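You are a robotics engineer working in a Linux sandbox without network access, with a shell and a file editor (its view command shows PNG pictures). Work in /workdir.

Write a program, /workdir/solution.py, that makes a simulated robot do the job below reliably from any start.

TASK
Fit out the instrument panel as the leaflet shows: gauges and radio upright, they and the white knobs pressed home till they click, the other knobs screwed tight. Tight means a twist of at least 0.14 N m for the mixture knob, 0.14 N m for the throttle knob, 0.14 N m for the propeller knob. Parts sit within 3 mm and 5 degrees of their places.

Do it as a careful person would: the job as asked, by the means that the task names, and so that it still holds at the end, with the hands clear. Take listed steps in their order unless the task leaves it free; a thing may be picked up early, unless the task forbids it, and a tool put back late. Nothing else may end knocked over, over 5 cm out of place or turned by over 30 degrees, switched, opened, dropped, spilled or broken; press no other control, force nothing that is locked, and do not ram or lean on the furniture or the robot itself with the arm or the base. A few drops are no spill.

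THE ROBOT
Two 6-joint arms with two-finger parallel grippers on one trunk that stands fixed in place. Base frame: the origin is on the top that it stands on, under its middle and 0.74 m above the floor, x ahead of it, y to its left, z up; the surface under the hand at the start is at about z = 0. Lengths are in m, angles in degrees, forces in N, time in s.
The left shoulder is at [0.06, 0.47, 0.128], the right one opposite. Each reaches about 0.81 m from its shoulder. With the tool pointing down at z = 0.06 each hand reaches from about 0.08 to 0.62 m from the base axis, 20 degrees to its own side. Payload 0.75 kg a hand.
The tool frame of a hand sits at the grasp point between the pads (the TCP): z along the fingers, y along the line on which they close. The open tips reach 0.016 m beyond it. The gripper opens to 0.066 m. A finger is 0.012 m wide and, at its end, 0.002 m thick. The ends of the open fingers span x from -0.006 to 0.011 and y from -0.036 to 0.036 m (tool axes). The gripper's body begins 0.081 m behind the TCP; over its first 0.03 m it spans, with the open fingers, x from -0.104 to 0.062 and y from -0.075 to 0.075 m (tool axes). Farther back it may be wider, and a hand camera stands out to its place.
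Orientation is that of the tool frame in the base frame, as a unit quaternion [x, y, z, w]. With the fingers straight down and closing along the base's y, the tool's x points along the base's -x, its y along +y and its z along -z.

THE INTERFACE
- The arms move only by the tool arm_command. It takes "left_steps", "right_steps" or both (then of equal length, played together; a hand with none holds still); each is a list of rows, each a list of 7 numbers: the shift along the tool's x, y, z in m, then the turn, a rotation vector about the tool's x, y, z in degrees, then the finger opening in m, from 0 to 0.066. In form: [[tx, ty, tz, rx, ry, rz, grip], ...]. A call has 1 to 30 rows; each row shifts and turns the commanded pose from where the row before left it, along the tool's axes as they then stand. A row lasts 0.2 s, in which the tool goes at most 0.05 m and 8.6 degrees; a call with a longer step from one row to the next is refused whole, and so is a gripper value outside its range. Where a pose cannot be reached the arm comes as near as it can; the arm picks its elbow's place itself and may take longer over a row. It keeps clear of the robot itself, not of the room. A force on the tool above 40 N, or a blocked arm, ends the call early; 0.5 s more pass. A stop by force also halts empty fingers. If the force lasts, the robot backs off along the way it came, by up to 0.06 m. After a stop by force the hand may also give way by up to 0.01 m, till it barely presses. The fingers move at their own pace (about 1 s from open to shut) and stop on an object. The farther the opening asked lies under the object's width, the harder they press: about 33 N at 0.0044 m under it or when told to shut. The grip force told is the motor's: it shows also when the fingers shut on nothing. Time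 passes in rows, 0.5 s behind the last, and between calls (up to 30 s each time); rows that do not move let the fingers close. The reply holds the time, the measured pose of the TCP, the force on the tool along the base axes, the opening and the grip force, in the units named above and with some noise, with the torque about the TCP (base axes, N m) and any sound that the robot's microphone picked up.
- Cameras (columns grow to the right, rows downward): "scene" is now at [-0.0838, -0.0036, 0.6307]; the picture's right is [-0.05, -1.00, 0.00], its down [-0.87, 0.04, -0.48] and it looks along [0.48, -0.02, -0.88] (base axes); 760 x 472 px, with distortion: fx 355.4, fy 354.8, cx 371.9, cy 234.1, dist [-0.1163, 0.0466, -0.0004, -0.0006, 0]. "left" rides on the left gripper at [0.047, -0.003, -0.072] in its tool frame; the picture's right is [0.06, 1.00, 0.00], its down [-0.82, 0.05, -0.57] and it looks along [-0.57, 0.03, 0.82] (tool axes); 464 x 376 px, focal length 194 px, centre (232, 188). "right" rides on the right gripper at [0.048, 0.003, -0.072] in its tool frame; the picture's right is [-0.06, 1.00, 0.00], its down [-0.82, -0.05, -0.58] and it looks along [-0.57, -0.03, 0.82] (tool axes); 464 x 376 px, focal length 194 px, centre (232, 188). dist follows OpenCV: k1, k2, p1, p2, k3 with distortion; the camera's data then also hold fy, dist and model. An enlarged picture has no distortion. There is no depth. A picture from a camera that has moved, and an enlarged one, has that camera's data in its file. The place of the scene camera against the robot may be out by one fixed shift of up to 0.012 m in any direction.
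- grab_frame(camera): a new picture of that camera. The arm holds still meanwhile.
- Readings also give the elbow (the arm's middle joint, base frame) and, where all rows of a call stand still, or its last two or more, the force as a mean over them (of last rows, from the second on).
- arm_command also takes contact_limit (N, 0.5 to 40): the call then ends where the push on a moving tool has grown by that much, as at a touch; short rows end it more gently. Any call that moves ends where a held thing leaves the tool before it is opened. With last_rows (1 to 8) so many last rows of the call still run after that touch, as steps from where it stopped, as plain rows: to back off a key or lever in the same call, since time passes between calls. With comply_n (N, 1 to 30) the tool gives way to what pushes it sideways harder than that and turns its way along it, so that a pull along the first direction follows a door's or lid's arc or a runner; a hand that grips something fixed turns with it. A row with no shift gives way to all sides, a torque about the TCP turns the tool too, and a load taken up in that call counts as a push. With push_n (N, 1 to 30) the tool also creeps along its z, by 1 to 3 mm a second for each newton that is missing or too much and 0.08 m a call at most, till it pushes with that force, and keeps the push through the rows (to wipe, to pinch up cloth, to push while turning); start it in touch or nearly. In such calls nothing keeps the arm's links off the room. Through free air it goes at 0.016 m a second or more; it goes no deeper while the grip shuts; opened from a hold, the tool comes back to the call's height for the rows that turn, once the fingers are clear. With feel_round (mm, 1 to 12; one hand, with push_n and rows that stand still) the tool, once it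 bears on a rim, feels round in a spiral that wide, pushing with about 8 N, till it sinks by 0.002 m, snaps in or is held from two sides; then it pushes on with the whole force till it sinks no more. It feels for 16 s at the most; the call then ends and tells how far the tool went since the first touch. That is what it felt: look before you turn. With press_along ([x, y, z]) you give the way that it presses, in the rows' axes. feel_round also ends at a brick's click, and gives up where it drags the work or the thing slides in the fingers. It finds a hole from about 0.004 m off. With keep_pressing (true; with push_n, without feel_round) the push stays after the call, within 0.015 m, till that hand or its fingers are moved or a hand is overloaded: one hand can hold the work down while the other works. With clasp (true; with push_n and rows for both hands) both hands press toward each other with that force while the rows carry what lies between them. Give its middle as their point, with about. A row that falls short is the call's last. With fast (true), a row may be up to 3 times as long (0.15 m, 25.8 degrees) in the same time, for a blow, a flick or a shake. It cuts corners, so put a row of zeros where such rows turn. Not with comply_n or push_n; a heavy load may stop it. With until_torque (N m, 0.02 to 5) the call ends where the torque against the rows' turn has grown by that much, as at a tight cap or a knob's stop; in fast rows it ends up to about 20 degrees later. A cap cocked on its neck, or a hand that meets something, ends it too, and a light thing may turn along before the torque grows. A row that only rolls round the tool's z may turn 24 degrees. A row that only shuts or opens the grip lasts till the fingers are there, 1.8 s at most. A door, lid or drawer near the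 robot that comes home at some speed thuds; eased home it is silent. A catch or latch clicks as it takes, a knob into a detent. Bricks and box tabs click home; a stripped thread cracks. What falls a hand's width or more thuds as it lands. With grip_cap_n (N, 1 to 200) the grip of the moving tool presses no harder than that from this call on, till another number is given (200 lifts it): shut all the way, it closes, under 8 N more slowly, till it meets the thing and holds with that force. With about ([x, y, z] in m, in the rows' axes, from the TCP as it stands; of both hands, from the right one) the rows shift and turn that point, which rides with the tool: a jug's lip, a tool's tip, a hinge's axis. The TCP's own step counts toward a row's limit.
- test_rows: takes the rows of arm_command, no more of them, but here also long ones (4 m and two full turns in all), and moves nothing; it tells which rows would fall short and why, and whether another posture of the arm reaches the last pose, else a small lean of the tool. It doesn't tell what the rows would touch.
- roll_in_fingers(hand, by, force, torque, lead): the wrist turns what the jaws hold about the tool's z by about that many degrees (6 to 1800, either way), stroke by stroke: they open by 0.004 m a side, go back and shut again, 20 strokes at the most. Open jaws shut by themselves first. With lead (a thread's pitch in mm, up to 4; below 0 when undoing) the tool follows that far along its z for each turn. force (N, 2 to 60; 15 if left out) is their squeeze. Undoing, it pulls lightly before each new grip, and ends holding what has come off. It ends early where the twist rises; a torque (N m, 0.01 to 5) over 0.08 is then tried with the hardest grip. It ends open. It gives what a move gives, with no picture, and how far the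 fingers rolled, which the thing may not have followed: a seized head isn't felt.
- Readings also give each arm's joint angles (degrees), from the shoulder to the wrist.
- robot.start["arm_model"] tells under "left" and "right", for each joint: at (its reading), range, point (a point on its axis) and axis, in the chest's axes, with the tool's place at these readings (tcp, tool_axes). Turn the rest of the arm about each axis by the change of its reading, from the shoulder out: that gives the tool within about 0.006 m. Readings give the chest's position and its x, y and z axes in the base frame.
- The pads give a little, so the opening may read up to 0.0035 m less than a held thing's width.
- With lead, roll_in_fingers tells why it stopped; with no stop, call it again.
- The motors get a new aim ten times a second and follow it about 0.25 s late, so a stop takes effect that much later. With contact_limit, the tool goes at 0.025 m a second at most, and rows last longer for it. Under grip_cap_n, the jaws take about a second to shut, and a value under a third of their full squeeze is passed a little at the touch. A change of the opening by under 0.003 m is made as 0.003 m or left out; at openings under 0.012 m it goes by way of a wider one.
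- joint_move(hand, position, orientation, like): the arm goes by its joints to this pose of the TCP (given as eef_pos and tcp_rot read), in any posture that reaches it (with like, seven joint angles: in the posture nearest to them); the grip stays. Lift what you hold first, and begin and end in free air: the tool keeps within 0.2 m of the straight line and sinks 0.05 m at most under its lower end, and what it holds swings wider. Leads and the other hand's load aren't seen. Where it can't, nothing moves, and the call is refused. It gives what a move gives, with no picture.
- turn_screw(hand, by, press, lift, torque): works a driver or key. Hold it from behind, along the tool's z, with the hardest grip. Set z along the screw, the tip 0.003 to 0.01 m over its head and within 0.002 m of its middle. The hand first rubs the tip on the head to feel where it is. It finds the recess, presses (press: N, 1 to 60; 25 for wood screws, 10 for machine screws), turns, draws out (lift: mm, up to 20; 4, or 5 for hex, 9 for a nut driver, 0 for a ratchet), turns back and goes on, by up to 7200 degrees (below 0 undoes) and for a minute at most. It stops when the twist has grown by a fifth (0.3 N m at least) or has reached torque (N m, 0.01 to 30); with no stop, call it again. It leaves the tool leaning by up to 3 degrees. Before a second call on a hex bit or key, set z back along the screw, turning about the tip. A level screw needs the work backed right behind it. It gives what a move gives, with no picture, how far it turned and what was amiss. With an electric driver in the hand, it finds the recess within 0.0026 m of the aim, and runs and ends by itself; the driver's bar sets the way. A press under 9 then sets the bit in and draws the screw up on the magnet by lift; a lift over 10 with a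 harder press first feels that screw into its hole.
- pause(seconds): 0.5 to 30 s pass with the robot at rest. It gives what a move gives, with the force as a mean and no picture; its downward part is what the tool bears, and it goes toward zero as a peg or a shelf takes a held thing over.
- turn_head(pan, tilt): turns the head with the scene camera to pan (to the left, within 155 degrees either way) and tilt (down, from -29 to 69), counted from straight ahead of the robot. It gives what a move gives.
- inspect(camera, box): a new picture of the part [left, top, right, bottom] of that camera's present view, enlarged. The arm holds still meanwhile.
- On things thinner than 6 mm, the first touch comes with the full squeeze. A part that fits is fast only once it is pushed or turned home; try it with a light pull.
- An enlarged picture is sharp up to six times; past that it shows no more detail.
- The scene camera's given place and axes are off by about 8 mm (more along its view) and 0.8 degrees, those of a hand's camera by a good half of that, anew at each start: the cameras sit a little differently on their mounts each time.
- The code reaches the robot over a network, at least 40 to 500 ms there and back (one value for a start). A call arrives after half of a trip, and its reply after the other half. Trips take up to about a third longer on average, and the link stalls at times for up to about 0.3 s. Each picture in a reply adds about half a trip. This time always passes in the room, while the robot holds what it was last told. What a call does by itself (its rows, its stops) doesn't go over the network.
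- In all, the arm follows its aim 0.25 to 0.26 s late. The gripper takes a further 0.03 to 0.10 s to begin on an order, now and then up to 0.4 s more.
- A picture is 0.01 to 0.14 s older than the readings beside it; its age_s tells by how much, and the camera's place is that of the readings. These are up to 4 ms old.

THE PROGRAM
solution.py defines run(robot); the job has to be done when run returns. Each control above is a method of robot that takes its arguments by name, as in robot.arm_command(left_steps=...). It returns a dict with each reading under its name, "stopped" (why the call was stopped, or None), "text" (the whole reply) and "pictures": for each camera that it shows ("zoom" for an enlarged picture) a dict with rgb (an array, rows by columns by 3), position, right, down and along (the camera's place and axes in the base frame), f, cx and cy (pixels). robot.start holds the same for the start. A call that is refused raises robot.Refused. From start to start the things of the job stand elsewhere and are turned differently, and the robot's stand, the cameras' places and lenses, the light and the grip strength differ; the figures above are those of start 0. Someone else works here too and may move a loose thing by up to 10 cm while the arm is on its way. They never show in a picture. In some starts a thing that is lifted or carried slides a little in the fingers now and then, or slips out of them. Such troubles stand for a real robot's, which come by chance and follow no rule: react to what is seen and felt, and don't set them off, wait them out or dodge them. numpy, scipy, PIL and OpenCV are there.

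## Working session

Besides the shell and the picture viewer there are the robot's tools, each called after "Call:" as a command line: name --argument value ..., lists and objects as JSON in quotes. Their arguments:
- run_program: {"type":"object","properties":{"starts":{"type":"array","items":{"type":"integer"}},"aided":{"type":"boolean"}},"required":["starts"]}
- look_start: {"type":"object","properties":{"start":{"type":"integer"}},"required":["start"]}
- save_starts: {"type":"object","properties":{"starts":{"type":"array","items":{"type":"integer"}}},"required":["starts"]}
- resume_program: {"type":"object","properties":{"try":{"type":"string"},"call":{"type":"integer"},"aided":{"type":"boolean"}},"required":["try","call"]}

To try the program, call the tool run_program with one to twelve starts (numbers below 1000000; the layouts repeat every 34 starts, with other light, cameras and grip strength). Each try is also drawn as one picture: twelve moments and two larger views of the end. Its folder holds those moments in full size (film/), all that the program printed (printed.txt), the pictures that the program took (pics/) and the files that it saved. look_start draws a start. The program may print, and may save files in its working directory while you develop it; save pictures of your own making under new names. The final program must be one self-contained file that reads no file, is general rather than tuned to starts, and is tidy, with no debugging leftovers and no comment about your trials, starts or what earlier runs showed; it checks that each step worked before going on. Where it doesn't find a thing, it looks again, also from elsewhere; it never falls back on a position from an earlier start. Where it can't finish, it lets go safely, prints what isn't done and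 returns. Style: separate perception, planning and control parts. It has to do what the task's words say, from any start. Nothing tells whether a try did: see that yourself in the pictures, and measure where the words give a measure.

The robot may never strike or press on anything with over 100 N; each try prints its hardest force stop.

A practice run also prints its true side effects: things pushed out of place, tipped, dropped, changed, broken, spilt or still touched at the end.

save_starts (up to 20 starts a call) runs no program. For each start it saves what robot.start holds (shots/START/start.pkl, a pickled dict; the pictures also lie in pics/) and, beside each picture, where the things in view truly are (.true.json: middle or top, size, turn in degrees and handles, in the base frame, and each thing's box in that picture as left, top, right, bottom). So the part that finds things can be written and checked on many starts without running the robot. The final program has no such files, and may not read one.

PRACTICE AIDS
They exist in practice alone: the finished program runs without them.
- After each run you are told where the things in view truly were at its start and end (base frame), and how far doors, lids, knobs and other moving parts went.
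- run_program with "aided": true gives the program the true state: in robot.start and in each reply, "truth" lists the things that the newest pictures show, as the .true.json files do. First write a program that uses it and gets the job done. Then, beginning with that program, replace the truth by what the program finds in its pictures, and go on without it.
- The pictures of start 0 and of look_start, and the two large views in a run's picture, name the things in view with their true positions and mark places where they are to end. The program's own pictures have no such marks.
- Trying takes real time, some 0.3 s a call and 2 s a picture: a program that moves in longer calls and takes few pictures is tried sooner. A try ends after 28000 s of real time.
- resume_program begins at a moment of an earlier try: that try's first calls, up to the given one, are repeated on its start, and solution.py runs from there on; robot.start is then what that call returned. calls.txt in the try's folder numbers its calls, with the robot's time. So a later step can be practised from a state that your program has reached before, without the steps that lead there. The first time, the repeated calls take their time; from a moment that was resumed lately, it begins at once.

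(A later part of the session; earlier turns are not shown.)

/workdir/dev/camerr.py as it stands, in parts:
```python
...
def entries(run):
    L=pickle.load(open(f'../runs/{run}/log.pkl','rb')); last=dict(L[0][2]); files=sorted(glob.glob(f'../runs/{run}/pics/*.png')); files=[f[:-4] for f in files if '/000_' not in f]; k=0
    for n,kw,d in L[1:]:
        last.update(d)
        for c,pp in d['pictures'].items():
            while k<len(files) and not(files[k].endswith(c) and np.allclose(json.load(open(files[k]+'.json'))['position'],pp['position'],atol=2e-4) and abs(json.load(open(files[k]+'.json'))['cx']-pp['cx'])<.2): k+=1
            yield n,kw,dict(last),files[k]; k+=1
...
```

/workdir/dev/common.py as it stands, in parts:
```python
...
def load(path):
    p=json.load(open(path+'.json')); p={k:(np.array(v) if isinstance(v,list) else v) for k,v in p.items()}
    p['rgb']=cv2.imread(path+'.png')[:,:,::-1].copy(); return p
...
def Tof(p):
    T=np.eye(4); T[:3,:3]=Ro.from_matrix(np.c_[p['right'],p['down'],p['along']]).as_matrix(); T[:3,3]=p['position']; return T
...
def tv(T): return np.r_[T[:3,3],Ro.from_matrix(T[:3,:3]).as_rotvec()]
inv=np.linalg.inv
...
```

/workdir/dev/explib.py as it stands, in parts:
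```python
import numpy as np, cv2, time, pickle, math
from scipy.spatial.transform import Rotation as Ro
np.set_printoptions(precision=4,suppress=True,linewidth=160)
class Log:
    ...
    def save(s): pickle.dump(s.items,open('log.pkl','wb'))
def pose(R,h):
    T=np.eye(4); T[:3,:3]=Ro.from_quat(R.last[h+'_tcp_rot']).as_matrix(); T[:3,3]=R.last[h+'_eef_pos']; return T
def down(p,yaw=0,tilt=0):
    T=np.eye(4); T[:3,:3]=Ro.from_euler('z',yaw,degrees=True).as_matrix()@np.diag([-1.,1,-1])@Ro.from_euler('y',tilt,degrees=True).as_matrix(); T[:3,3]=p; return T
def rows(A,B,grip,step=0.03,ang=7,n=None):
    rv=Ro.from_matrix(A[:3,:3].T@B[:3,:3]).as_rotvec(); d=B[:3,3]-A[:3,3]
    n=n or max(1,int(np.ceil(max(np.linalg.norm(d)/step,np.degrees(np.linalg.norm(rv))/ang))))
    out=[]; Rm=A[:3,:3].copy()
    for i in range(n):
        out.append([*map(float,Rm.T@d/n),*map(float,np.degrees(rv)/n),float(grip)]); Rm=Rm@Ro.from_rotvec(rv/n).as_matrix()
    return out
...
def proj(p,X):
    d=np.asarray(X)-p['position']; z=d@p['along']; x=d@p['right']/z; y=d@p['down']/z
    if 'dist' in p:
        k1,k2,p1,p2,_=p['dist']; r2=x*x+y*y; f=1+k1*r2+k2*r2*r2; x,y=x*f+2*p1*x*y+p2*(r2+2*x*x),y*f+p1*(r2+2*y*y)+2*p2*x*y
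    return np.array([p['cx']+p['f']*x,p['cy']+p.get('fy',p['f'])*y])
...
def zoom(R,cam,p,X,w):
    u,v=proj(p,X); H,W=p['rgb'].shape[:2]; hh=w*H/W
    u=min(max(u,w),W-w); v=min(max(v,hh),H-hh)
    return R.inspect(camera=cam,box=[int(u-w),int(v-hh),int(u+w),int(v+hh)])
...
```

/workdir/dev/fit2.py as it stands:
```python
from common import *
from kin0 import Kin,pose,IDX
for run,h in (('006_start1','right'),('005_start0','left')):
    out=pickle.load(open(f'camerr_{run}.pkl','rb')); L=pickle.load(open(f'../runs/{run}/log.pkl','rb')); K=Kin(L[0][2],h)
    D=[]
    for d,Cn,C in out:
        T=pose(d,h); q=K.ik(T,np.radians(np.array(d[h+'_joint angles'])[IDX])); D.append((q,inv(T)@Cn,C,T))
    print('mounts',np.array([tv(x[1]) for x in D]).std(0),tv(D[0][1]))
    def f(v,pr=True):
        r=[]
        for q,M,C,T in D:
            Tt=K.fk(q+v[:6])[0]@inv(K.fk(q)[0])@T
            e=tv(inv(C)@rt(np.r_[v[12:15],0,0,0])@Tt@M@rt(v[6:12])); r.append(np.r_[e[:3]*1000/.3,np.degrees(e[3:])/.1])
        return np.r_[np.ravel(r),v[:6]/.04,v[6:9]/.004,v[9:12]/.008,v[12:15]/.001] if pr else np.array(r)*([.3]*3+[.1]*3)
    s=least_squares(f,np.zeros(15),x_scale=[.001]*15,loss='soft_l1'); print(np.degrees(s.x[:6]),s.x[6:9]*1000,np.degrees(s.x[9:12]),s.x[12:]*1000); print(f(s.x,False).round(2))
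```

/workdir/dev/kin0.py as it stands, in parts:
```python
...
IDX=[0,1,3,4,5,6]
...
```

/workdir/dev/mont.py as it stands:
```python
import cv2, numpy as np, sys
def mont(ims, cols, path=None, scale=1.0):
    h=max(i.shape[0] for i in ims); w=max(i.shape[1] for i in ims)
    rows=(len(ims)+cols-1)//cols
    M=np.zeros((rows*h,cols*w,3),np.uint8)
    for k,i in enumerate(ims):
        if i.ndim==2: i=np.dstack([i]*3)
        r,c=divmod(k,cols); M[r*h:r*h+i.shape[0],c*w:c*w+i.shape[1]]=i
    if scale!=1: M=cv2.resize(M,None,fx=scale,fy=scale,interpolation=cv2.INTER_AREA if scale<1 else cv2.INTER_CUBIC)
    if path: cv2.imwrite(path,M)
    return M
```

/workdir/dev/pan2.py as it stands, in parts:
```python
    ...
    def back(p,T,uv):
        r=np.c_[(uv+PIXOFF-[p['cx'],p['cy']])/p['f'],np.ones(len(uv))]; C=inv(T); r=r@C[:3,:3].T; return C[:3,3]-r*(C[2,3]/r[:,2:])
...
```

```bash
cd /workdir/dev; python3 -c "
from camerr import *
for run in ('006_start1',):
  for n,kw,d,f in entries(run):
    if n=='grab_frame' and kw['camera']!='scene':
        h=kw['camera']; M=inv(pose(d,h))@Tof(load(f)); print(f[-9:],(M[:3,3]*1000).round(1),np.degrees(tv(M)[3:]).round(2),np.array(d[h+'_joint angles'])[IDX])
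L=pickle.load(open('../runs/006_start1/log.pkl','rb'))
print([ (n,list(d.keys())) for n,k,d in L if n=='grab_frame'][-1]); print([ (n,list(d.keys())) for n,k,d in L if n=='inspect'][-1])
for s in range(6):
    d=pickle.load(open(f'../shots/{s}/start.pkl','rb'))
    for h in ('left','right'):
        M=inv(pose(d,h))@Tof(d['pictures'][h]); print(s,h,(M[:3,3]*1000).round(1),np.degrees(tv(M)[3:]).round(2),d['pictures'][h]['f'],d['pictures'][h]['cx'],d['pictures']['scene']['f'])
"
```

```text
/026_left [ 48.1  -2.2 -71.7] [-28.15 -26.41  83.64] [ 32.8   0.3 122.6  18.2  87.9  26.5]
/033_left [ 47.6  -2.3 -71.8] [-28.12 -26.38  83.6 ] [ 52.6  -7.6 130.8  27.4  81.1  42.2]
/041_left [ 47.8  -2.1 -72.2] [-28.2  -26.41  83.55] [ 39.1  15.6 103.6  21.1  89.4  33.5]
/048_left [ 47.6  -2.3 -72.3] [-28.17 -26.47  83.61] [ 48.8  12.  107.9  36.4  71.9  63.3]
/055_left [ 47.6  -2.4 -72. ] [-28.22 -26.45  83.56] [33.5 21.6 90.4 37.6 69.8 79.5]
068_right [ 48.8   3.4 -70.6] [-26.92 -28.54  90.13] [ 64.3   7.  114.5  35.6  72.9  59.2]
075_right [ 48.5   4.3 -70.7] [-26.89 -28.57  90.12] [ -1.7  15.7 101.7 -11.6  95.8 -17.6]
080_right [ 48.3   3.9 -71.1] [-27.   -28.54  90.15] [-14.6 -11.7 131.9   0.4  59.7 -32.9]
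085_right [ 48.2   4.  -71.7] [-27.08 -28.64  90.09] [-28.9 -21.  147.8  22.3  41.3 -62.1]
092_right [ 46.1   4.1 -71.2] [-26.83 -28.55  90.27] [ -16.9    0.9  117.9   -0.2   61.2 -125.3]
097_right [ 46.5   3.7 -71. ] [-26.91 -28.6   90.18] [ -28.1   13.9  107.6   14.7   74.3 -142.1]
104_right [ 45.9   2.8 -71.2] [-26.94 -28.59  90.16] [ -19.9    6.    97.     7.8   94.9 -175.4]
111_right [ 45.9   2.1 -71.1] [-27.01 -28.45  90.14] [ -18.     5.8   96.4    7.    95.6 -175.3]
123_right [ 48.7   3.7 -71.7] [-26.95 -28.54  90.26] [ 51.4   8.1 101.2   0.   70.8  51.3]
129_right [ 46.7   4.3 -71.8] [-26.85 -28.61  90.29] [ 51.2   8.  101.4   0.1  70.7 -38.9]
135_right [ 45.9   2.3 -71.4] [-26.87 -28.52  90.29] [  51.4    7.3  100.8   -0.1   70.9 -118.8]
141_right [ 47.3   1.3 -71.7] [-26.76 -28.47  90.14] [  52.2    7.3  100.    -0.5   72.7 -175.4]
146_right [ 47.4   1.3 -71.6] [-26.83 -28.52  90.21] [  52.8    7.3   99.8   -0.9   72.6 -175.5]
152_right [ 47.1   1.4 -71.6] [-26.71 -28.46  90.22] [  54.     7.2   99.8   -2.4   72.7 -175.1]
157_right [ 47.5   1.2 -71.6] [-26.85 -28.49  90.21] [  54.5    7.2   99.8   -2.6   72.5 -175.3]
163_right [ 47.    1.3 -71.5] [-26.83 -28.59  90.22] [  55.     7.1   99.8   -3.2   72.6 -175.3]
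169_right [ 46.9   4.1 -71.3] [-26.95 -28.69  90.17] [ 37.7 -12.1 122.4  -0.1  69.8 -51.9]
175_right [ 49.3   3.9 -71.7] [-26.99 -28.55  90.19] [ 29.4   0.4 108.5   0.2  71.2  29.5]
180_right [ 48.8   3.8 -71.6] [-26.92 -28.51  90.22] [ 50.7 -23.4 132.4  -0.1  71.1  50.4]
186_right [ 48.8   3.6 -71.5] [-26.97 -28.53  90.23] [69.4  9.8 96.5  0.1 73.9 69.4]
189_right [ 48.4   3.7 -72.1] [-26.85 -28.52  90.22] [ 83.8   6.9 105.8 -32.4  67.2  96.5]
195_right [ 48.7   3.8 -71.6] [-26.9  -28.45  90.22] [ 51.6   8.  101.1  -0.1  70.8  51.4]
('grab_frame', ['stopped', 'text', 'taken', 'truth', 'pictures', 'real'])
('inspect', ['stopped', 'text', '2.44 times; it has an f, cx and cy of its own', 'truth', 'pictures', 'real'])
0 left [ 46.9  -2.3 -72.2] [-28.11 -26.32  83.59] 193.5 232.0 355.4
0 right [ 47.9   4.7 -71.7] [-26.82 -28.54  90.13] 193.5 232.0 355.4
1 left [ 47.5  -2.3 -71.8] [-28.16 -26.42  83.54] 193.5 232.0 346.2
1 right [ 48.6   3.8 -71.5] [-26.98 -28.44  90.23] 193.5 232.0 346.2
2 left [ 47.8  -2.5 -71.9] [-27.93 -26.37  83.63] 193.5 232.0 423.1
2 right [ 48.6   2.9 -71.6] [-26.77 -28.48  90.21] 193.5 232.0 423.1
3 left [ 48.1  -3.  -71.7] [-28.24 -26.48  83.55] 193.5 232.0 408.5
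3 right [ 48.2   1.5 -71.7] [-27.08 -28.54  90.17] 193.5 232.0 408.5
4 left [ 47.8  -3.  -72. ] [-28.02 -26.41  83.6 ] 193.5 232.0 310.4
4 right [ 47.6   1.8 -71.5] [-26.76 -28.49  90.16] 193.5 232.0 310.4
5 left [ 48.   -2.7 -71.8] [-28.16 -26.36  83.69] 193.5 232.0 347.0
5 right [ 48.4   1.7 -71.3] [-26.83 -28.37  90.29] 193.5 232.0 347.0
```

```bash
cd /workdir/dev; cat > fit3.py <<'E'
from camerr import *
for h in ('left','right'):
    A=[];b=[];Rs=[]
    for k,run in enumerate(('005_start0','006_start1')):
        for n,kw,d,f in entries(run):
            if n=='grab_frame' and kw['camera']==h:
                T=pose(d,h); C=Tof(load(f)); A.append(np.c_[T[:3,:3],np.eye(3)*(k==0),np.eye(3)*(k==1)]); b.append(C[:3,3]-T[:3,3]); Rs.append(T[:3,:3].T@C[:3,:3])
    A=np.concatenate(A);b=np.concatenate(b); x=np.linalg.lstsq(A,b,rcond=None)[0]; print(h,x*1000,(A@x-b).std()*1000,Ro.from_matrix(Rs).mean().as_matrix())
    M=[]
    for s in range(34):
        d=pickle.load(open(f'../shots/{s}/start.pkl','rb')); M.append(tv(inv(pose(d,h))@Tof(d['pictures'][h])))
    print(np.mean(M,0),np.std(M,0))
E
python3 fit3.py; sed -i 's/D.append((q,inv(T)@Cn,C,T))/M=inv(T)@Cn; M[:3,3]=[.0474,(.003 if h=="right" else -.003),-.0717]; D.append((q,M,C,T))/' fit2.py; python3 fit2.py
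```

```text
left [ 47.5062  -2.8366 -71.8587   0.5174   0.5178   0.2394  -0.2341   0.5241   0.2272] 0.1625525111779802 [[ 0.06   -0.8166 -0.574 ]
 [ 0.9982  0.0488  0.0349]
 [-0.0005 -0.5751  0.8181]]
[ 0.0476 -0.0029 -0.0719 -0.4901 -0.4608  1.4596] [0.0004 0.0004 0.0001 0.0015 0.0013 0.0011]
right [ 47.4772   2.8585 -71.1528   0.      -0.       0.      -1.3286   0.8348   0.3562] 0.16963522083180327 [[-0.0596 -0.8164 -0.5744]
 [ 0.9982 -0.0489 -0.0342]
 [-0.0001 -0.5754  0.8179]]
[ 0.0476  0.0028 -0.0714 -0.4687 -0.4978  1.5747] [0.0011 0.001  0.0007 0.0018 0.0013 0.0012]
mounts [0.     0.     0.     0.0012 0.0011 0.0007] [ 0.0474  0.003  -0.0717 -0.4682 -0.4983  1.5756]
[-0.3975 -0.0141 -0.0308  1.3165  1.0488  1.0107] [-0.9394  0.0708 -3.3714] [ 0.2563 -0.0081  0.0517] [ 4.4732 -1.5293 -0.4678]
[[-0.16  1.54 -2.    0.1  -0.17 -0.15]
 [-0.14  0.06  0.03  0.01  0.    0.04]
 [ 0.11  0.05 -0.15 -0.01 -0.05 -0.02]
 [-0.11 -0.11  0.02 -0.01  0.03  0.03]
 [ 0.08 -0.08  0.31 -0.01  0.01  0.02]
 [ 0.    0.17 -0.11  0.    0.03  0.02]
 [-0.03 -0.2   0.1   0.    0.03  0.03]
 [ 0.02  0.08  0.09  0.01  0.02  0.01]
 [-0.02 -0.   -0.05 -0.    0.01  0.01]
 [ 0.16  0.19 -0.06 -0.14  0.01  0.03]
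 [ 0.04 -0.1  -0.32 -0.    0.07 -0.01]
 [ 0.06 -0.14  0.2   0.04 -0.01 -0.03]
 [ 0.03 -0.27  0.67 -0.04 -0.12 -0.16]
 [-0.06 -0.   -0.01  0.01  0.02  0.04]]
mounts [0.     0.     0.     0.0009 0.0011 0.0008] [ 0.0474 -0.003  -0.0717 -0.4891 -0.4606  1.4599]
[ 0.4292 -0.0997 -0.3112 -0.8714  0.0875 -1.7531] [ 2.8907 -1.2566  2.5538] [0.3427 0.2408 0.2117] [ 0.1645  0.064  -0.1346]
[[-0.31 -0.29 -0.09 -0.02  0.02  0.04]
 [ 0.04  0.24  0.24  0.03  0.02 -0.02]
 [ 0.11 -0.12 -0.08 -0.06  0.02  0.01]
 [-0.04  0.09 -0.16 -0.02  0.01 -0.05]
 [ 0.02  0.25 -0.05  0.   -0.05 -0.03]
 [ 0.1  -0.12  0.21 -0.06  0.02 -0.04]
 [ 0.07  0.29 -0.13  0.04 -0.04 -0.06]
 [-0.16 -0.22 -0.09  0.07 -0.03  0.06]
 [ 0.06  0.01 -0.04 -0.   -0.01  0.07]
 [-0.01 -0.07  0.33  0.01  0.01  0.02]]
```

```bash
cd /workdir; cat > dev/exp4.py <<'E'
def run(robot):
    R=Log(robot)
    try: main(R)
    finally: R.save()
def enlarge(R,p,X):
    uv=np.array([proj(p,x) for x in X]); H,W=p['rgb'].shape[:2]
    a=np.maximum(uv.min(0),0); b=np.minimum(uv.max(0),[W,H])
    return R.inspect(camera='scene',box=[int(a[0]),int(a[1]),int(b[0]),int(b[1])])
def main(R):
    l=rows(pose(R,'left'),down([0.27,0.5,0.3]),0.066,n=16); r=rows(pose(R,'right'),down([0.27,-0.5,0.3]),0.066,n=16)
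    R.arm_command(left_steps=l,right_steps=r)
    for pan,y0,y1 in ((30,0.2,0.7),(-30,-0.7,-0.2),(0,-0.36,0.36)):
        R.turn_head(pan=pan,tilt=58)
        p=R.grab_frame(camera='scene')['pictures']['scene']
        for x0,x1 in ((-0.04,0.3),(0.24,0.68)):
            enlarge(R,p,[[x,y,z] for x in (x0,x1) for y in (y0,y1) for z in (0,0.05)])
    enlarge(R,p,[[x,y,0.05] for x in (0.15,0.45) for y in (-0.35,0.35)])
E
cat dev/explib.py dev/exp4.py > solution.py
```

```text
(no output)
```

Call:
run_program --starts '[0,1,2,3,4,5]' --aided true

```text
start 0: the program ran to its end; ended at 13 s after 14 calls; force stops 0; side effects: none; picture: runs/007_start0/film.png
truly, at the start (base frame, m): airspeed gauge middle [0.383, 0.33, 0.017], turned 105.0 degrees; horizon gauge middle [0.166, 0.201, 0.023], turned 134.0 degrees; altitude gauge middle [0.496, 0.338, 0.02], turned -138.0 degrees; turn gauge middle [0.454, -0.014, 0.018], turned 75.0 degrees; heading gauge middle [0.114, 0.301, 0.021], turned 45.0 degrees; climb gauge middle [0.399, 0.232, 0.015], turned 34.0 degrees; radio module middle [0.331, -0.331, 0.016], turned 145.0 degrees; radio knob middle [0.108, -0.123, 0.007], turned -165.0 degrees; radio knob middle [0.439, -0.18, 0.007], turned -163.0 degrees; mixture knob middle [0.083, 0.027, 0.01], turned 112.0 degrees; throttle knob middle [0.272, -0.465, 0.01], turned 157.0 degrees; propeller knob middle [0.183, -0.279, 0.01], turned -37.0 degrees; leaflet middle [0.625, -0.008, 0.133], turned -83.0 degrees
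truly, at the end (base frame, m): airspeed gauge middle [0.383, 0.33, 0.017], turned 105.0 degrees; horizon gauge middle [0.166, 0.201, 0.023], turned 134.0 degrees; altitude gauge middle [0.496, 0.338, 0.02], turned -138.0 degrees; turn gauge middle [0.454, -0.014, 0.018], turned 75.0 degrees; heading gauge middle [0.114, 0.301, 0.021], turned 45.0 degrees; climb gauge middle [0.399, 0.232, 0.015], turned 34.0 degrees; radio module middle [0.331, -0.331, 0.016], turned 145.0 degrees; radio knob middle [0.108, -0.123, 0.007], turned -165.0 degrees; radio knob middle [0.439, -0.18, 0.007], turned -163.0 degrees; mixture knob middle [0.083, 0.027, 0.01], turned 112.0 degrees; throttle knob middle [0.272, -0.465, 0.01], turned 157.0 degrees; propeller knob middle [0.183, -0.279, 0.01], turned -37.0 degrees

start 1: the program ran to its end; ended at 14 s after 14 calls; force stops 0; side effects: none; picture: runs/007_start1/film.png
truly, at the start (base frame, m): airspeed gauge middle [0.215, 0.129, 0.017], turned -74.0 degrees; horizon gauge middle [0.374, 0.128, 0.023], turned 128.0 degrees; altitude gauge middle [0.212, 0.302, 0.02], turned -24.0 degrees; turn gauge middle [0.103, -0.135, 0.018], turned -65.0 degrees; heading gauge middle [0.114, 0.256, 0.021], turned -24.0 degrees; climb gauge middle [0.257, 0.217, 0.015], turned 107.0 degrees; radio module middle [0.357, -0.518, 0.016], turned 108.0 degrees; radio knob middle [0.441, -0.186, 0.007], turned 78.0 degrees; radio knob middle [0.478, -0.267, 0.007], turned 164.0 degrees; mixture knob middle [0.395, -0.423, 0.01], turned 152.0 degrees; throttle knob middle [0.281, -0.578, 0.01], turned 162.0 degrees; propeller knob middle [0.154, -0.362, 0.01], turned -18.0 degrees; magnifying glass middle [0.69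, 0.38, 0.009], turned -78.0 degrees; leaflet middle [0.626, -0.233, 0.133], turned -95.0 degrees
truly, at the end (base frame, m): airspeed gauge middle [0.215, 0.129, 0.017], turned -74.0 degrees; horizon gauge middle [0.374, 0.128, 0.023], turned 128.0 degrees; altitude gauge middle [0.212, 0.302, 0.02], turned -24.0 degrees; turn gauge middle [0.103, -0.135, 0.018], turned -65.0 degrees; heading gauge middle [0.114, 0.256, 0.021], turned -24.0 degrees; climb gauge middle [0.257, 0.217, 0.015], turned 107.0 degrees; radio module middle [0.357, -0.518, 0.016], turned 108.0 degrees; radio knob middle [0.441, -0.186, 0.007], turned 78.0 degrees; radio knob middle [0.478, -0.267, 0.007], turned 164.0 degrees; mixture knob middle [0.395, -0.423, 0.01], turned 152.0 degrees; throttle knob middle [0.281, -0.578, 0.01], turned 162.0 degrees; propeller knob middle [0.154, -0.362, 0.01], turned -18.0 degrees

start 2: the program ran to its end; ended at 11 s after 14 calls; force stops 0; side effects: none; picture: runs/007_start2/film.png
truly, at the start (base frame, m): airspeed gauge middle [0.203, 0.38, 0.017], turned -46.0 degrees; horizon gauge middle [0.42, 0.429, 0.023], turned -6.0 degrees; altitude gauge middle [0.536, 0.513, 0.02], turned -166.0 degrees; turn gauge middle [0.459, 0.338, 0.018], turned 41.0 degrees; heading gauge middle [0.307, 0.412, 0.021], turned -78.0 degrees; climb gauge middle [0.217, 0.555, 0.015], turned -171.0 degrees; radio module middle [0.339, -0.24, 0.016], turned 3.0 degrees; radio knob middle [0.487, -0.22, 0.007], turned 161.0 degrees; radio knob middle [0.534, -0.082, 0.007], turned 39.0 degrees; mixture knob middle [0.486, -0.094, 0.01], turned 7.0 degrees; throttle knob middle [0.469, 0.006, 0.01], turned -106.0 degrees; propeller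 knob middle [0.08, -0.077, 0.01], turned 4.0 degrees; leaflet middle [0.64, 0.184, 0.133], turned -98.0 degrees
truly, at the end (base frame, m): airspeed gauge middle [0.203, 0.38, 0.017], turned -46.0 degrees; horizon gauge middle [0.42, 0.429, 0.023], turned -6.0 degrees; altitude gauge middle [0.536, 0.513, 0.02], turned -166.0 degrees; turn gauge middle [0.459, 0.338, 0.018], turned 41.0 degrees; heading gauge middle [0.307, 0.412, 0.021], turned -78.0 degrees; climb gauge middle [0.217, 0.555, 0.015], turned -171.0 degrees; radio module middle [0.339, -0.24, 0.016], turned 3.0 degrees; radio knob middle [0.487, -0.22, 0.007], turned 161.0 degrees; radio knob middle [0.534, -0.082, 0.007], turned 39.0 degrees; mixture knob middle [0.486, -0.094, 0.01], turned 7.0 degrees; throttle knob middle [0.469, 0.006, 0.01], turned -106.0 degrees; propeller knob middle [0.08, -0.077, 0.01], turned 4.0 degrees

start 3: the program ran to its end; ended at 12 s after 14 calls; force stops 0; side effects: none; picture: runs/007_start3/film.png
truly, at the start (base frame, m): airspeed gauge middle [0.445, 0.123, 0.017], turned -47.0 degrees; horizon gauge middle [0.028, -0.096, 0.023], turned 88.0 degrees; altitude gauge middle [0.322, 0.198, 0.02], turned -150.0 degrees; turn gauge middle [0.501, 0.266, 0.018], turned -104.0 degrees; heading gauge middle [0.135, 0.175, 0.021], turned -135.0 degrees; climb gauge middle [0.294, 0.292, 0.015], turned 7.0 degrees; radio module middle [0.251, -0.615, 0.016], turned 58.0 degrees; radio knob middle [0.063, -0.159, 0.007], turned 71.0 degrees; radio knob middle [0.139, -0.318, 0.007], turned 172.0 degrees; mixture knob middle [0.456, -0.232, 0.01], turned 108.0 degrees; throttle knob middle [0.347, -0.486, 0.01], turned -14.0 degrees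; propeller knob middle [0.268, -0.392, 0.01], turned -41.0 degrees; leaflet middle [0.623, -0.034, 0.133], turned -91.0 degrees
truly, at the end (base frame, m): airspeed gauge middle [0.445, 0.123, 0.017], turned -47.0 degrees; horizon gauge middle [0.028, -0.096, 0.023], turned 88.0 degrees; altitude gauge middle [0.322, 0.198, 0.02], turned -150.0 degrees; turn gauge middle [0.501, 0.266, 0.018], turned -104.0 degrees; heading gauge middle [0.135, 0.175, 0.021], turned -135.0 degrees; climb gauge middle [0.294, 0.292, 0.015], turned 7.0 degrees; radio module middle [0.251, -0.615, 0.016], turned 58.0 degrees; radio knob middle [0.063, -0.159, 0.007], turned 71.0 degrees; radio knob middle [0.139, -0.318, 0.007], turned 172.0 degrees; mixture knob middle [0.456, -0.232, 0.01], turned 108.0 degrees; throttle knob middle [0.347, -0.486, 0.01], turned -14.0 degrees; propeller knob middle [0.268, -0.392, 0.01], turned -41.0 degrees

start 4: the program ran to its end; ended at 10 s after 14 calls; force stops 0; side effects: none; picture: runs/007_start4/film.png
truly, at the start (base frame, m): airspeed gauge middle [0.382, 0.288, 0.017], turned 134.0 degrees; horizon gauge middle [0.223, 0.311, 0.023], turned 70.0 degrees; altitude gauge middle [0.413, 0.455, 0.02], turned -32.0 degrees; turn gauge middle [0.545, 0.312, 0.018], turned -26.0 degrees; heading gauge middle [0.279, 0.456, 0.021], turned -145.0 degrees; climb gauge middle [0.108, 0.28, 0.015], turned -80.0 degrees; radio module middle [0.196, -0.347, 0.016], turned 83.0 degrees; radio knob middle [0.394, -0.17, 0.007], turned 45.0 degrees; radio knob middle [0.312, -0.225, 0.007], turned -78.0 degrees; mixture knob middle [0.451, -0.098, 0.01], turned -129.0 degrees; throttle knob middle [0.479, -0.15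, 0.01], turned 23.0 degrees; propeller knob middle [0.178, -0.189, 0.01], turned -165.0 degrees; leaflet middle [0.633, -0.001, 0.133], turned -83.0 degrees
truly, at the end (base frame, m): airspeed gauge middle [0.382, 0.288, 0.017], turned 134.0 degrees; horizon gauge middle [0.223, 0.311, 0.023], turned 70.0 degrees; altitude gauge middle [0.413, 0.455, 0.02], turned -32.0 degrees; turn gauge middle [0.545, 0.312, 0.018], turned -26.0 degrees; heading gauge middle [0.279, 0.456, 0.021], turned -145.0 degrees; climb gauge middle [0.108, 0.28, 0.015], turned -80.0 degrees; radio module middle [0.196, -0.347, 0.016], turned 83.0 degrees; radio knob middle [0.394, -0.17, 0.007], turned 45.0 degrees; radio knob middle [0.312, -0.225, 0.007], turned -78.0 degrees; mixture knob middle [0.451, -0.098, 0.01], turned -129.0 degrees; throttle knob middle [0.479, -0.15, 0.01], turned 23.0 degrees; propeller knob middle [0.178, -0.189, 0.01], turned -165.0 degrees

start 5: the program ran to its end; ended at 10 s after 14 calls; force stops 0; side effects: none; picture: runs/007_start5/film.png
truly, at the start (base frame, m): airspeed gauge middle [0.463, 0.02, 0.017], turned 7.0 degrees; horizon gauge middle [0.304, 0.523, 0.023], turned -5.0 degrees; altitude gauge middle [0.264, 0.322, 0.02], turned 137.0 degrees; turn gauge middle [0.122, 0.223, 0.018], turned -92.0 degrees; heading gauge middle [0.241, 0.439, 0.021], turned -167.0 degrees; climb gauge middle [0.594, 0.328, 0.015], turned -17.0 degrees; radio module middle [0.163, -0.246, 0.016], turned -129.0 degrees; radio knob middle [0.083, -0.332, 0.007], turned -118.0 degrees; radio knob middle [0.289, -0.242, 0.007], turned 126.0 degrees; mixture knob middle [0.327, -0.359, 0.01], turned -57.0 degrees; throttle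 knob middle [0.258, -0.332, 0.01], turned 53.0 degrees; propeller knob middle [0.491, -0.146, 0.01], turned -167.0 degrees; leaflet middle [0.636, 0.053, 0.133], turned -86.0 degrees; mug middle [0.69, -0.51, 0.048], turned -110.0 degrees
truly, at the end (base frame, m): airspeed gauge middle [0.463, 0.02, 0.017], turned 7.0 degrees; horizon gauge middle [0.304, 0.523, 0.023], turned -5.0 degrees; altitude gauge middle [0.264, 0.322, 0.02], turned 137.0 degrees; turn gauge middle [0.122, 0.223, 0.018], turned -92.0 degrees; heading gauge middle [0.241, 0.439, 0.021], turned -167.0 degrees; climb gauge middle [0.594, 0.328, 0.015], turned -17.0 degrees; radio module middle [0.163, -0.246, 0.016], turned -129.0 degrees; radio knob middle [0.083, -0.332, 0.007], turned -118.0 degrees; radio knob middle [0.289, -0.242, 0.007], turned 126.0 degrees; mixture knob middle [0.327, -0.359, 0.01], turned -57.0 degrees; throttle knob middle [0.258, -0.332, 0.01], turned 53.0 degrees; propeller knob middle [0.491, -0.146, 0.01], turned -167.0 degrees
```

```bash
cd /workdir
ls runs/007_start3/pics/*.png | xargs -n1 basename | tr '\n' ' '; cd dev; python3 -c "
from common import *
fs=sorted(glob.glob('../runs/007_start3/pics/*.png'))[3:12]
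mont([cv2.imread(f) for f in fs],3,'../tmp/a.png',0.8)
for f in fs: print(json.load(open(f[:-3]+'json'))['f'],end=' ')
"
```

```text
000_left.png 000_right.png 000_scene.png 004_scene.png 005_zoom.png 006_zoom.png 008_scene.png 009_zoom.png 010_zoom.png 012_scene.png 013_zoom.png 014_zoom.png 015_zoom.png 408.5 662.9 827.9 408.5 662.0 830.8 408.5 544.8 693.3 
```

View /workdir/tmp/a.png

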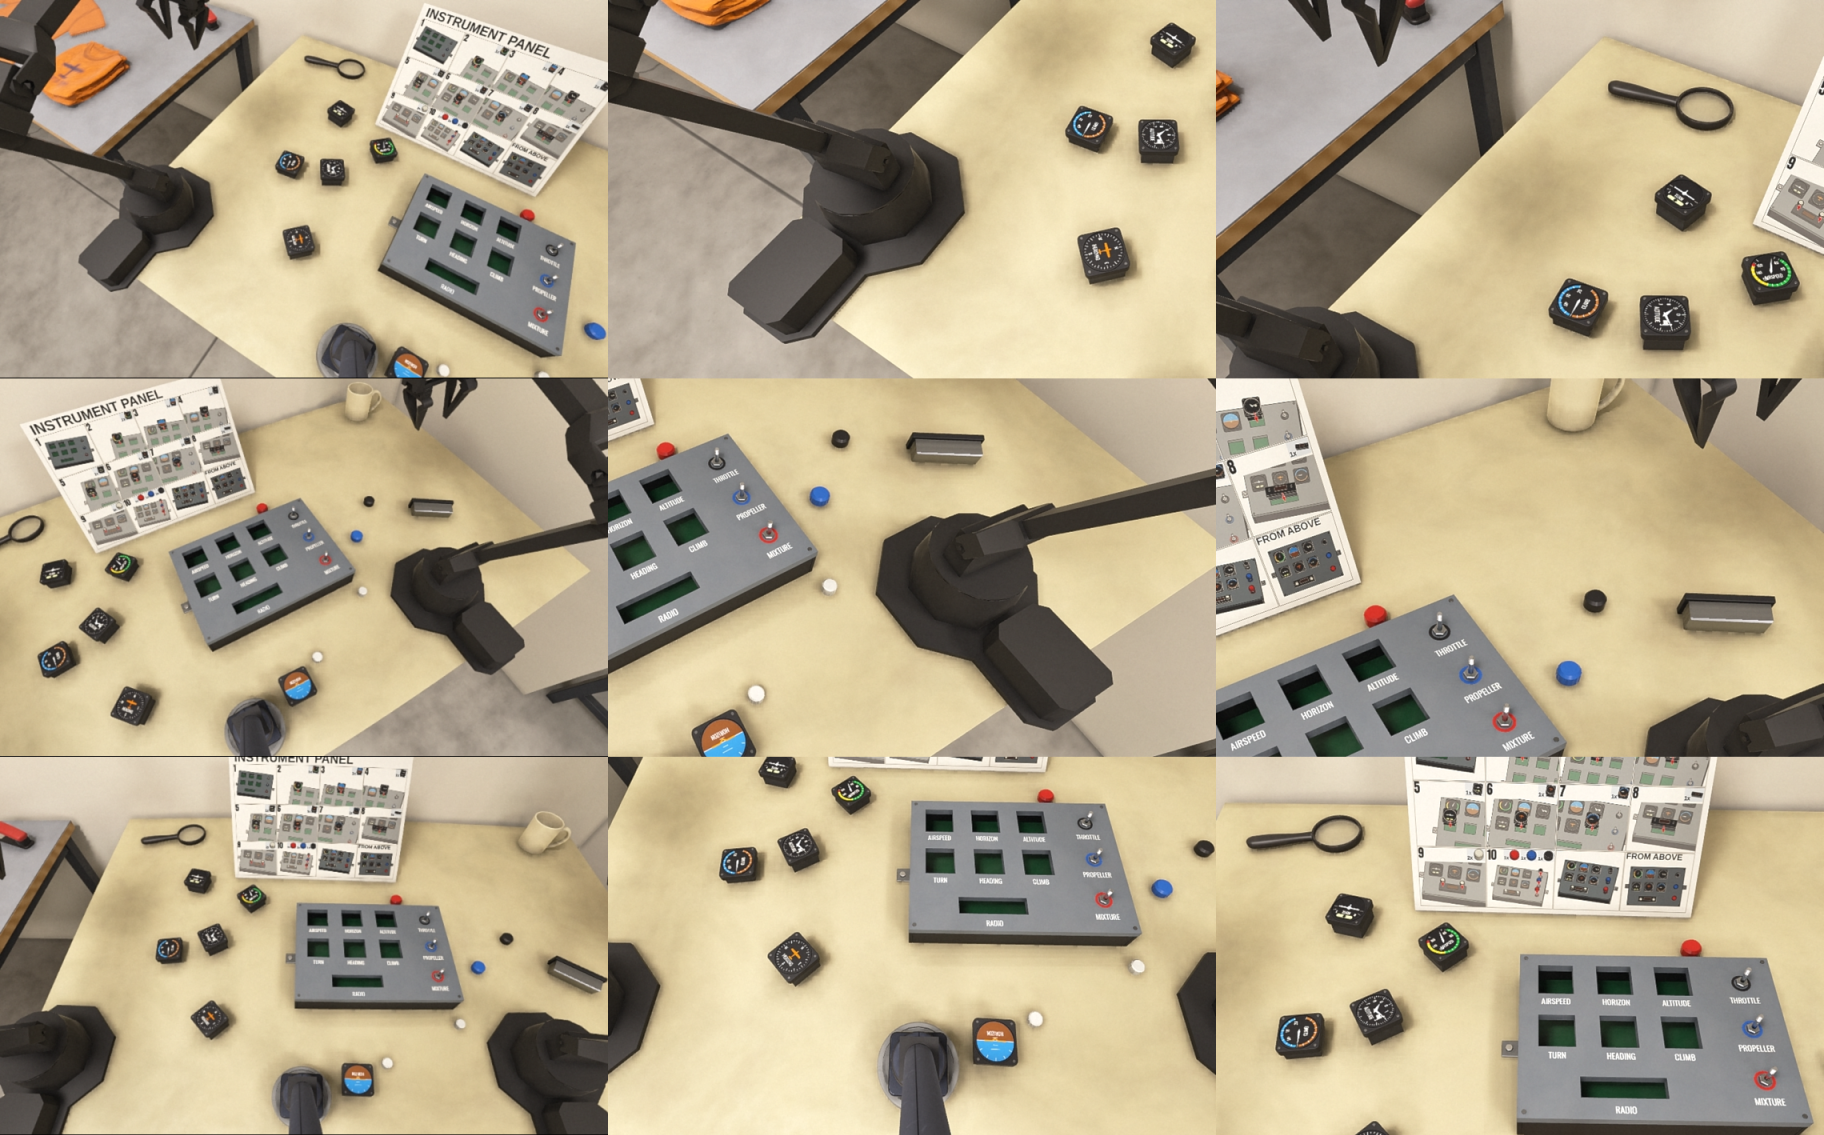

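```bash
mkdir -p /workdir/src; cd /workdir/src; cat > 10_geometry.py <<'E'
# ======================================================================================
# Geometry: poses are 4 x 4 matrices, lengths metres, angles degrees unless said otherwise
# ======================================================================================

X, Y, Z = np.eye(3)


def pose(xyz=(0, 0, 0), rotvec=(0, 0, 0)):
    """Pose from a position and a rotation vector in radians."""
    result = np.eye(4)
    result[:3, :3] = cv2.Rodrigues(np.array(rotvec, float))[0]
    result[:3, 3] = xyz
    return result


def shift(x=0.0, y=0.0, z=0.0):
    return pose((x, y, z))


def turn(axis, degrees):
    return pose(rotvec=np.multiply(axis, math.radians(degrees)))


def inverse(frame):
    result = np.eye(4)
    result[:3, :3] = frame[:3, :3].T
    result[:3, 3] = -frame[:3, :3].T @ frame[:3, 3]
    return result


def placed(frame, points):
    """Points of a frame, expressed in the frame's parent."""
    return np.asarray(points, float) @ frame[:3, :3].T + frame[:3, 3]


def six(frame):
    """Position and rotation vector (radians) of a pose as one vector."""
    return np.r_[frame[:3, 3], Rotation.from_matrix(frame[:3, :3]).as_rotvec()]


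def unit(vector):
    return np.asarray(vector, float) / max(np.linalg.norm(vector), 1e-12)


def wrapped(degrees):
    return (degrees + 180.0) % 360.0 - 180.0


def yaw_of(frame):
    return math.degrees(math.atan2(frame[1, 0], frame[0, 0]))


def angle_between(a, b):
    return math.degrees(math.acos(np.clip(unit(a) @ unit(b), -1, 1)))


def lean_of(frame):
    """Angle between a frame's z axis and the vertical."""
    return angle_between(frame[:3, 2], Z)


def upright(xyz, yaw=0.0):
    return pose(xyz, (0, 0, math.radians(yaw)))


def swung(frame, z_axis):
    """The frame turned the shortest way about its origin until its z lies along z_axis."""
    result = turn(unit(np.cross(frame[:3, 2], z_axis)), angle_between(frame[:3, 2], z_axis)) @ frame
    result[:3, 3] = frame[:3, 3]
    return result


def gap(a, b):
    """Distance and angle between two poses."""
    difference = six(inverse(a) @ b)
    return np.linalg.norm(difference[:3]), math.degrees(np.linalg.norm(difference[3:]))


FINGERS_DOWN = turn(Y, 180)
E
cat > 50_kinematics.py <<'E'
class Kinematics:
    """The nominal six-joint arm: joint angles (degrees) to the pose as read, and back."""

    JOINTS = [0, 1, 3, 4, 5, 6]

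    def __init__(self, start, hand):
        model = start["arm_model"][hand]
        points = np.array(model["point"])
        upper = points[3] - points[1]
        self.sense = np.sign(model["axis"][0][2])
        self.shoulder = points[1] + start["chest position"]
        self.upper = np.linalg.norm(upper)
        self.fore = np.linalg.norm(points[5] - points[3])
        self.tool = np.linalg.norm(model["tcp"] - points[5])
        forward = np.cross(model["axis"][1], Z)
        self.crank = math.degrees(math.atan2(upper @ forward, upper[2])) - model["at"][1]
        self.limits = np.array(model["range"])[self.JOINTS]

    def chain(self, q):
        """Places of the elbow and the wrist, and the pose of the tool."""
        waist = turn(Z, self.sense * q[0])
        elbow = self.shoulder + self.upper * (waist @ turn(Y, q[1] + self.crank))[:3, 2]
        forearm = waist @ turn(Y, q[1] + q[2])
        wrist = elbow + self.fore * forearm[:3, 2]
        tool = forearm @ turn(Z, self.sense * q[3]) @ turn(Y, q[4]) @ turn(Z, self.sense * q[5])
        tool[:3, 3] = wrist + self.tool * tool[:3, 2]
        return elbow, wrist, tool

    def forward(self, q):
        return self.chain(q)[2]

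    def solve(self, tool):
        """Elbow-up joint angles for a pose; a pose too far away gives the stretched arm."""
        reach = tool[:3, 3] - self.tool * tool[:3, 2] - self.shoulder
        length, a, b = np.linalg.norm(reach), self.upper, self.fore
        waist = math.degrees(math.atan2(reach[1], reach[0]))
        at_shoulder, at_elbow = np.degrees(np.arccos(np.clip(
            [(a * a + length ** 2 - b * b) / (2 * a * length), (a * a + b * b - length ** 2) / (2 * a * b)], -1, 1)))
        shoulder = angle_between(reach, Z) - at_shoulder - self.crank
        elbow = 180 - at_elbow + self.crank
        m = inverse(turn(Z, waist) @ turn(Y, shoulder + elbow)) @ tool
        roll, pitch, twist = np.degrees([math.atan2(m[1, 2], m[0, 2]), math.acos(np.clip(m[2, 2], -1, 1)),
                                         math.atan2(m[2, 1], -m[2, 0])])
        return np.array([self.sense * waist, shoulder, elbow, self.sense * roll, pitch, self.sense * twist])
E
cd ..; cat > dev/exp5.py <<'E'
def run(robot):
    R=Log(robot)
    try: main(R)
    finally: R.save()
def rd(R,h):
    T=pose(R.last[h+'_eef_pos']); T[:3,:3]=Rotation.from_quat(R.last[h+'_tcp_rot']).as_matrix(); return T
def main(R):
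    h='left'; K=Kinematics(R.start,h); st={}
    def jm(T):
        r=R.joint_move(hand=h,position=T[:3,3].tolist(),orientation=Rotation.from_matrix(T[:3,:3]).as_quat().tolist()); st['C']=T
        return r
    def lag(): return (K.solve(st['C'])-K.solve(rd(R,h))).round(2)
    def to(T,**kw):
        r=R.arm_command(left_steps=rows(st['C'],T,0.0),**kw); st['C']=T; return r
    def show(tag): print(tag,K.solve(rd(R,h)).round(2),lag(),R.last[h+'_wrist_force'],R.last['time'])
    r=jm(down([0.35,0.15,0.15])); print(r['text'][:200]); show('jm')
    jm(down([0.352,0.15,0.15])); show('jm')
    jm(down([0.35,0.15,0.14])); show('jm')
    jm(down([0.35,0.15,0.16])); show('jm')
    to(down([0.35,0.15,0.15])); show('to')
    q=K.solve(st['C']); step=np.array([.06,.15,.12,.08,.12,.08])
    for sg,n in ((1,16),(-1,28)):
        for i in range(n):
            q=q+sg*step; to(K.forward(q)); show('s%+d'%sg)
    for i in range(3): R.pause(seconds=2); show('pause')
    # contact: press on the table
    to(down([0.3,0.42,0.12])); to(down([0.3,0.42,0.04])); show('above')
    C0=st['C']
    r=to(down([0.3,0.42,0.0]),contact_limit=5); print(r['stopped'],r[h+'_eef_pos'],r[h+'_wrist_force'])
    st['C']=rd(R,h); to(shift(z=0.03)@st['C']); show('up'); to(shift(z=-0.02)@st['C']); show('down')
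    r=R.arm_command(left_steps=[[0]*7]*10,push_n=15); print(r['text'][:400])
    st['C']=rd(R,h); to(shift(z=0.04)@st['C']); show('up'); to(shift(z=-0.02)@st['C']); show('down')
    to(down([0.3,0.42,0.12]))
    for p in ([0.25,0.15,0.12],[0.25,0.0,0.12],[0.25,0.33,0.12]):
        jm(down(p)); q0=K.solve(st['C'])
        for sg in (1,-1,1,-1):
            to(K.forward(q0+sg*np.array([2,-3,3,3,3,3]))); show('big%+d'%sg); R.pause(seconds=1); show('   +1s')
    for yaw in (0,90):
        jm(down([0.3,0.1,0.33],yaw,50 if yaw==90 else 0)); 
        R.arm_command(left_steps=[[0,0,0,0,0,0,0.066]])
        R.turn_head(pan=10,tilt=30); p=R.grab_frame(camera='scene')['pictures']['scene']; zoom(R,'scene',p,(rd(R,h)@shift(z=-.08))[:3,3],170)
E
python3 - <<'E'
lib=open('dev/explib.py').read().replace('def pose(R,h)','def pose_(R,h)')
open('solution.py','w').write(lib+'from scipy.spatial.transform import Rotation\n'+open('src/10_geometry.py').read()+open('src/50_kinematics.py').read()+open('dev/exp5.py').read())
E
```

```text
(no output)
```

Call:
run_program --starts '[1]'

```text
start 1: the program ran to its end; ended at 130 s after 98 calls; force stops 1, the hardest at 49 N; side effects: none; picture: runs/008_start1/film.png
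truly, at the start (base frame, m): airspeed gauge middle [0.215, 0.129, 0.017], turned -74.0 degrees; horizon gauge middle [0.374, 0.128, 0.023], turned 128.0 degrees; altitude gauge middle [0.212, 0.302, 0.02], turned -24.0 degrees; turn gauge middle [0.103, -0.135, 0.018], turned -65.0 degrees; heading gauge middle [0.114, 0.256, 0.021], turned -24.0 degrees; climb gauge middle [0.257, 0.217, 0.015], turned 107.0 degrees; radio module middle [0.357, -0.518, 0.016], turned 108.0 degrees; radio knob middle [0.441, -0.186, 0.007], turned 78.0 degrees; radio knob middle [0.478, -0.267, 0.007], turned 164.0 degrees; mixture knob middle [0.395, -0.423, 0.01], turned 152.0 degrees; throttle knob middle [0.281, -0.578, 0.01], turned 162.0 degrees; propeller knob middle [0.154, -0.362, 0.01], turned -18.0 degrees; magnifying glass middle [0.69, 0.38, 0.009], turned -78.0 degrees; leaflet middle [0.626, -0.233, 0.133], turned -95.0 degrees
truly, at the end (base frame, m): airspeed gauge middle [0.215, 0.129, 0.017], turned -74.0 degrees; horizon gauge middle [0.374, 0.128, 0.023], turned 128.0 degrees; altitude gauge middle [0.212, 0.302, 0.02], turned -24.0 degrees; climb gauge middle [0.257, 0.217, 0.015], turned 107.0 degrees; radio module middle [0.357, -0.518, 0.016], turned 108.0 degrees; radio knob middle [0.441, -0.186, 0.007], turned 78.0 degrees; radio knob middle [0.478, -0.267, 0.007], turned 164.0 degrees; mixture knob middle [0.395, -0.423, 0.01], turned 152.0 degrees; throttle knob middle [0.281, -0.578, 0.01], turned 162.0 degrees; leaflet middle [0.626, -0.233, 0.133], turned -95.0 degrees
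15] [ 0.25 -2.09  0.22  0.07  0.12  0.15] [7.9, -13.7, -1.1] 77.8
big-1 [ 57.58   8.92 101.51  -2.85  67.99  56.78] [-0.28 -0.14 -0.69 -0.15 -0.6  -0.48] [-8.4, 12.6, -1.6] 79.2
   +1s [ 57.47   8.99 101.33  -2.89  67.93  56.68] [-0.18 -0.21 -0.51 -0.11 -0.53 -0.39] [-7.8, 12.1, -0.7] 81.0
big+1 [ 61.1    4.94 106.5    2.74  72.95  62.26] [ 0.2  -2.16  0.33  0.26  0.44  0.03] [8.2, -13.6, -0.4] 82.4
   +1s [ 61.14   4.83 106.59   2.84  73.27  62.39] [ 0.16 -2.05  0.23  0.16  0.13 -0.09] [8.8, -12.1, -1.5] 84.2
big-1 [ 57.69   9.2  101.28  -2.89  68.2   56.89] [-0.39 -0.42 -0.46 -0.11 -0.8  -0.6 ] [-8.6, 12.8, -0.7] 85.6
   +1s [ 57.58   9.32 101.11  -2.92  68.09  56.68] [-0.28 -0.54 -0.28 -0.08 -0.69 -0.39] [-8.6, 11.0, -1.2] 87.3
big+1 [69.97 31.28 67.37  2.71 86.45 70.94] [ 0.02 -2.52 -0.02  0.29  0.44  0.05] [8.5, -23.0, 0.3] 90.3
   +1s [69.95 31.22 67.42  2.89 86.63 71.03] [ 0.03 -2.46 -0.07  0.11  0.26 -0.04] [6.3, -19.0, -0.9] 92.0
big-1 [66.27 35.15 61.72 -2.96 81.56 65.29] [-0.29 -0.38 -0.37 -0.04 -0.67 -0.31] [-8.0, 15.5, -0.9] 93.7
   +1s [66.2  35.25 61.59 -2.87 81.37 65.21] [-0.21 -0.49 -0.24 -0.13 -0.48 -0.22] [-5.5, 10.2, 0.1] 95.5
big+1 [69.8  31.65 66.81  2.63 86.49 70.9 ] [ 0.18 -2.88  0.54  0.37  0.39  0.08] [9.0, -23.4, 0.4] 96.8
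   +1s [69.86 31.5  67.02  2.81 86.61 70.94] [ 0.13 -2.73  0.33  0.19  0.27  0.04] [7.8, -20.2, -1.0] 98.6
big-1 [66.21 34.91 62.37 -2.65 81.29 65.32] [-0.22 -0.15 -1.02 -0.35 -0.4  -0.33] [-9.6, 21.6, -2.6] 100.0
   +1s [66.1  35.   62.28 -2.7  81.13 65.22] [-0.12 -0.23 -0.94 -0.3  -0.24 -0.24] [-9.7, 18.6, -1.0] 101.8
big+1 [ 38.41 -21.15 133.96   2.64  70.8   39.3 ] [-0.04 -1.11  0.02  0.36  0.49  0.07] [11.8, -8.0, -0.8] 105.3
   +1s [ 38.63 -21.3  134.19   2.56  70.78  39.55] [-0.27 -0.96 -0.21  0.44  0.5  -0.18] [10.8, -7.1, -1.1] 107.1
big-1 [ 34.82 -16.41 129.05  -3.05  65.51  34.08] [-0.45  0.14 -1.07  0.05 -0.23 -0.72] [-10.8, 5.3, -2.5] 108.5
   +1s [ 34.55 -16.37 128.9   -3.    65.46  33.68] [-0.18  0.11 -0.92 -0.   -0.18 -0.32] [-10.4, 5.4, -2.1] 110.3
big+1 [ 38.37 -20.9  133.73   2.69  71.03  39.24] [-0.01 -1.37  0.25  0.31  0.25  0.12] [12.1, -8.0, -0.2] 111.7
   +1s [ 38.53 -21.06 133.92   2.85  71.18  39.23] [-0.16 -1.2   0.06  0.15  0.1   0.13] [11.4, -7.5, -1.2] 113.5
big-1 [ 34.6  -16.31 128.81  -2.68  65.7   33.49] [-0.24  0.05 -0.83 -0.32 -0.42 -0.12] [-11.1, 6.3, -2.5] 114.8
   +1s [ 34.31 -16.12 128.64  -2.64  65.51  33.18] [ 0.05 -0.14 -0.66 -0.36 -0.23  0.18] [-10.3, 4.7, -2.9] 116.6
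```

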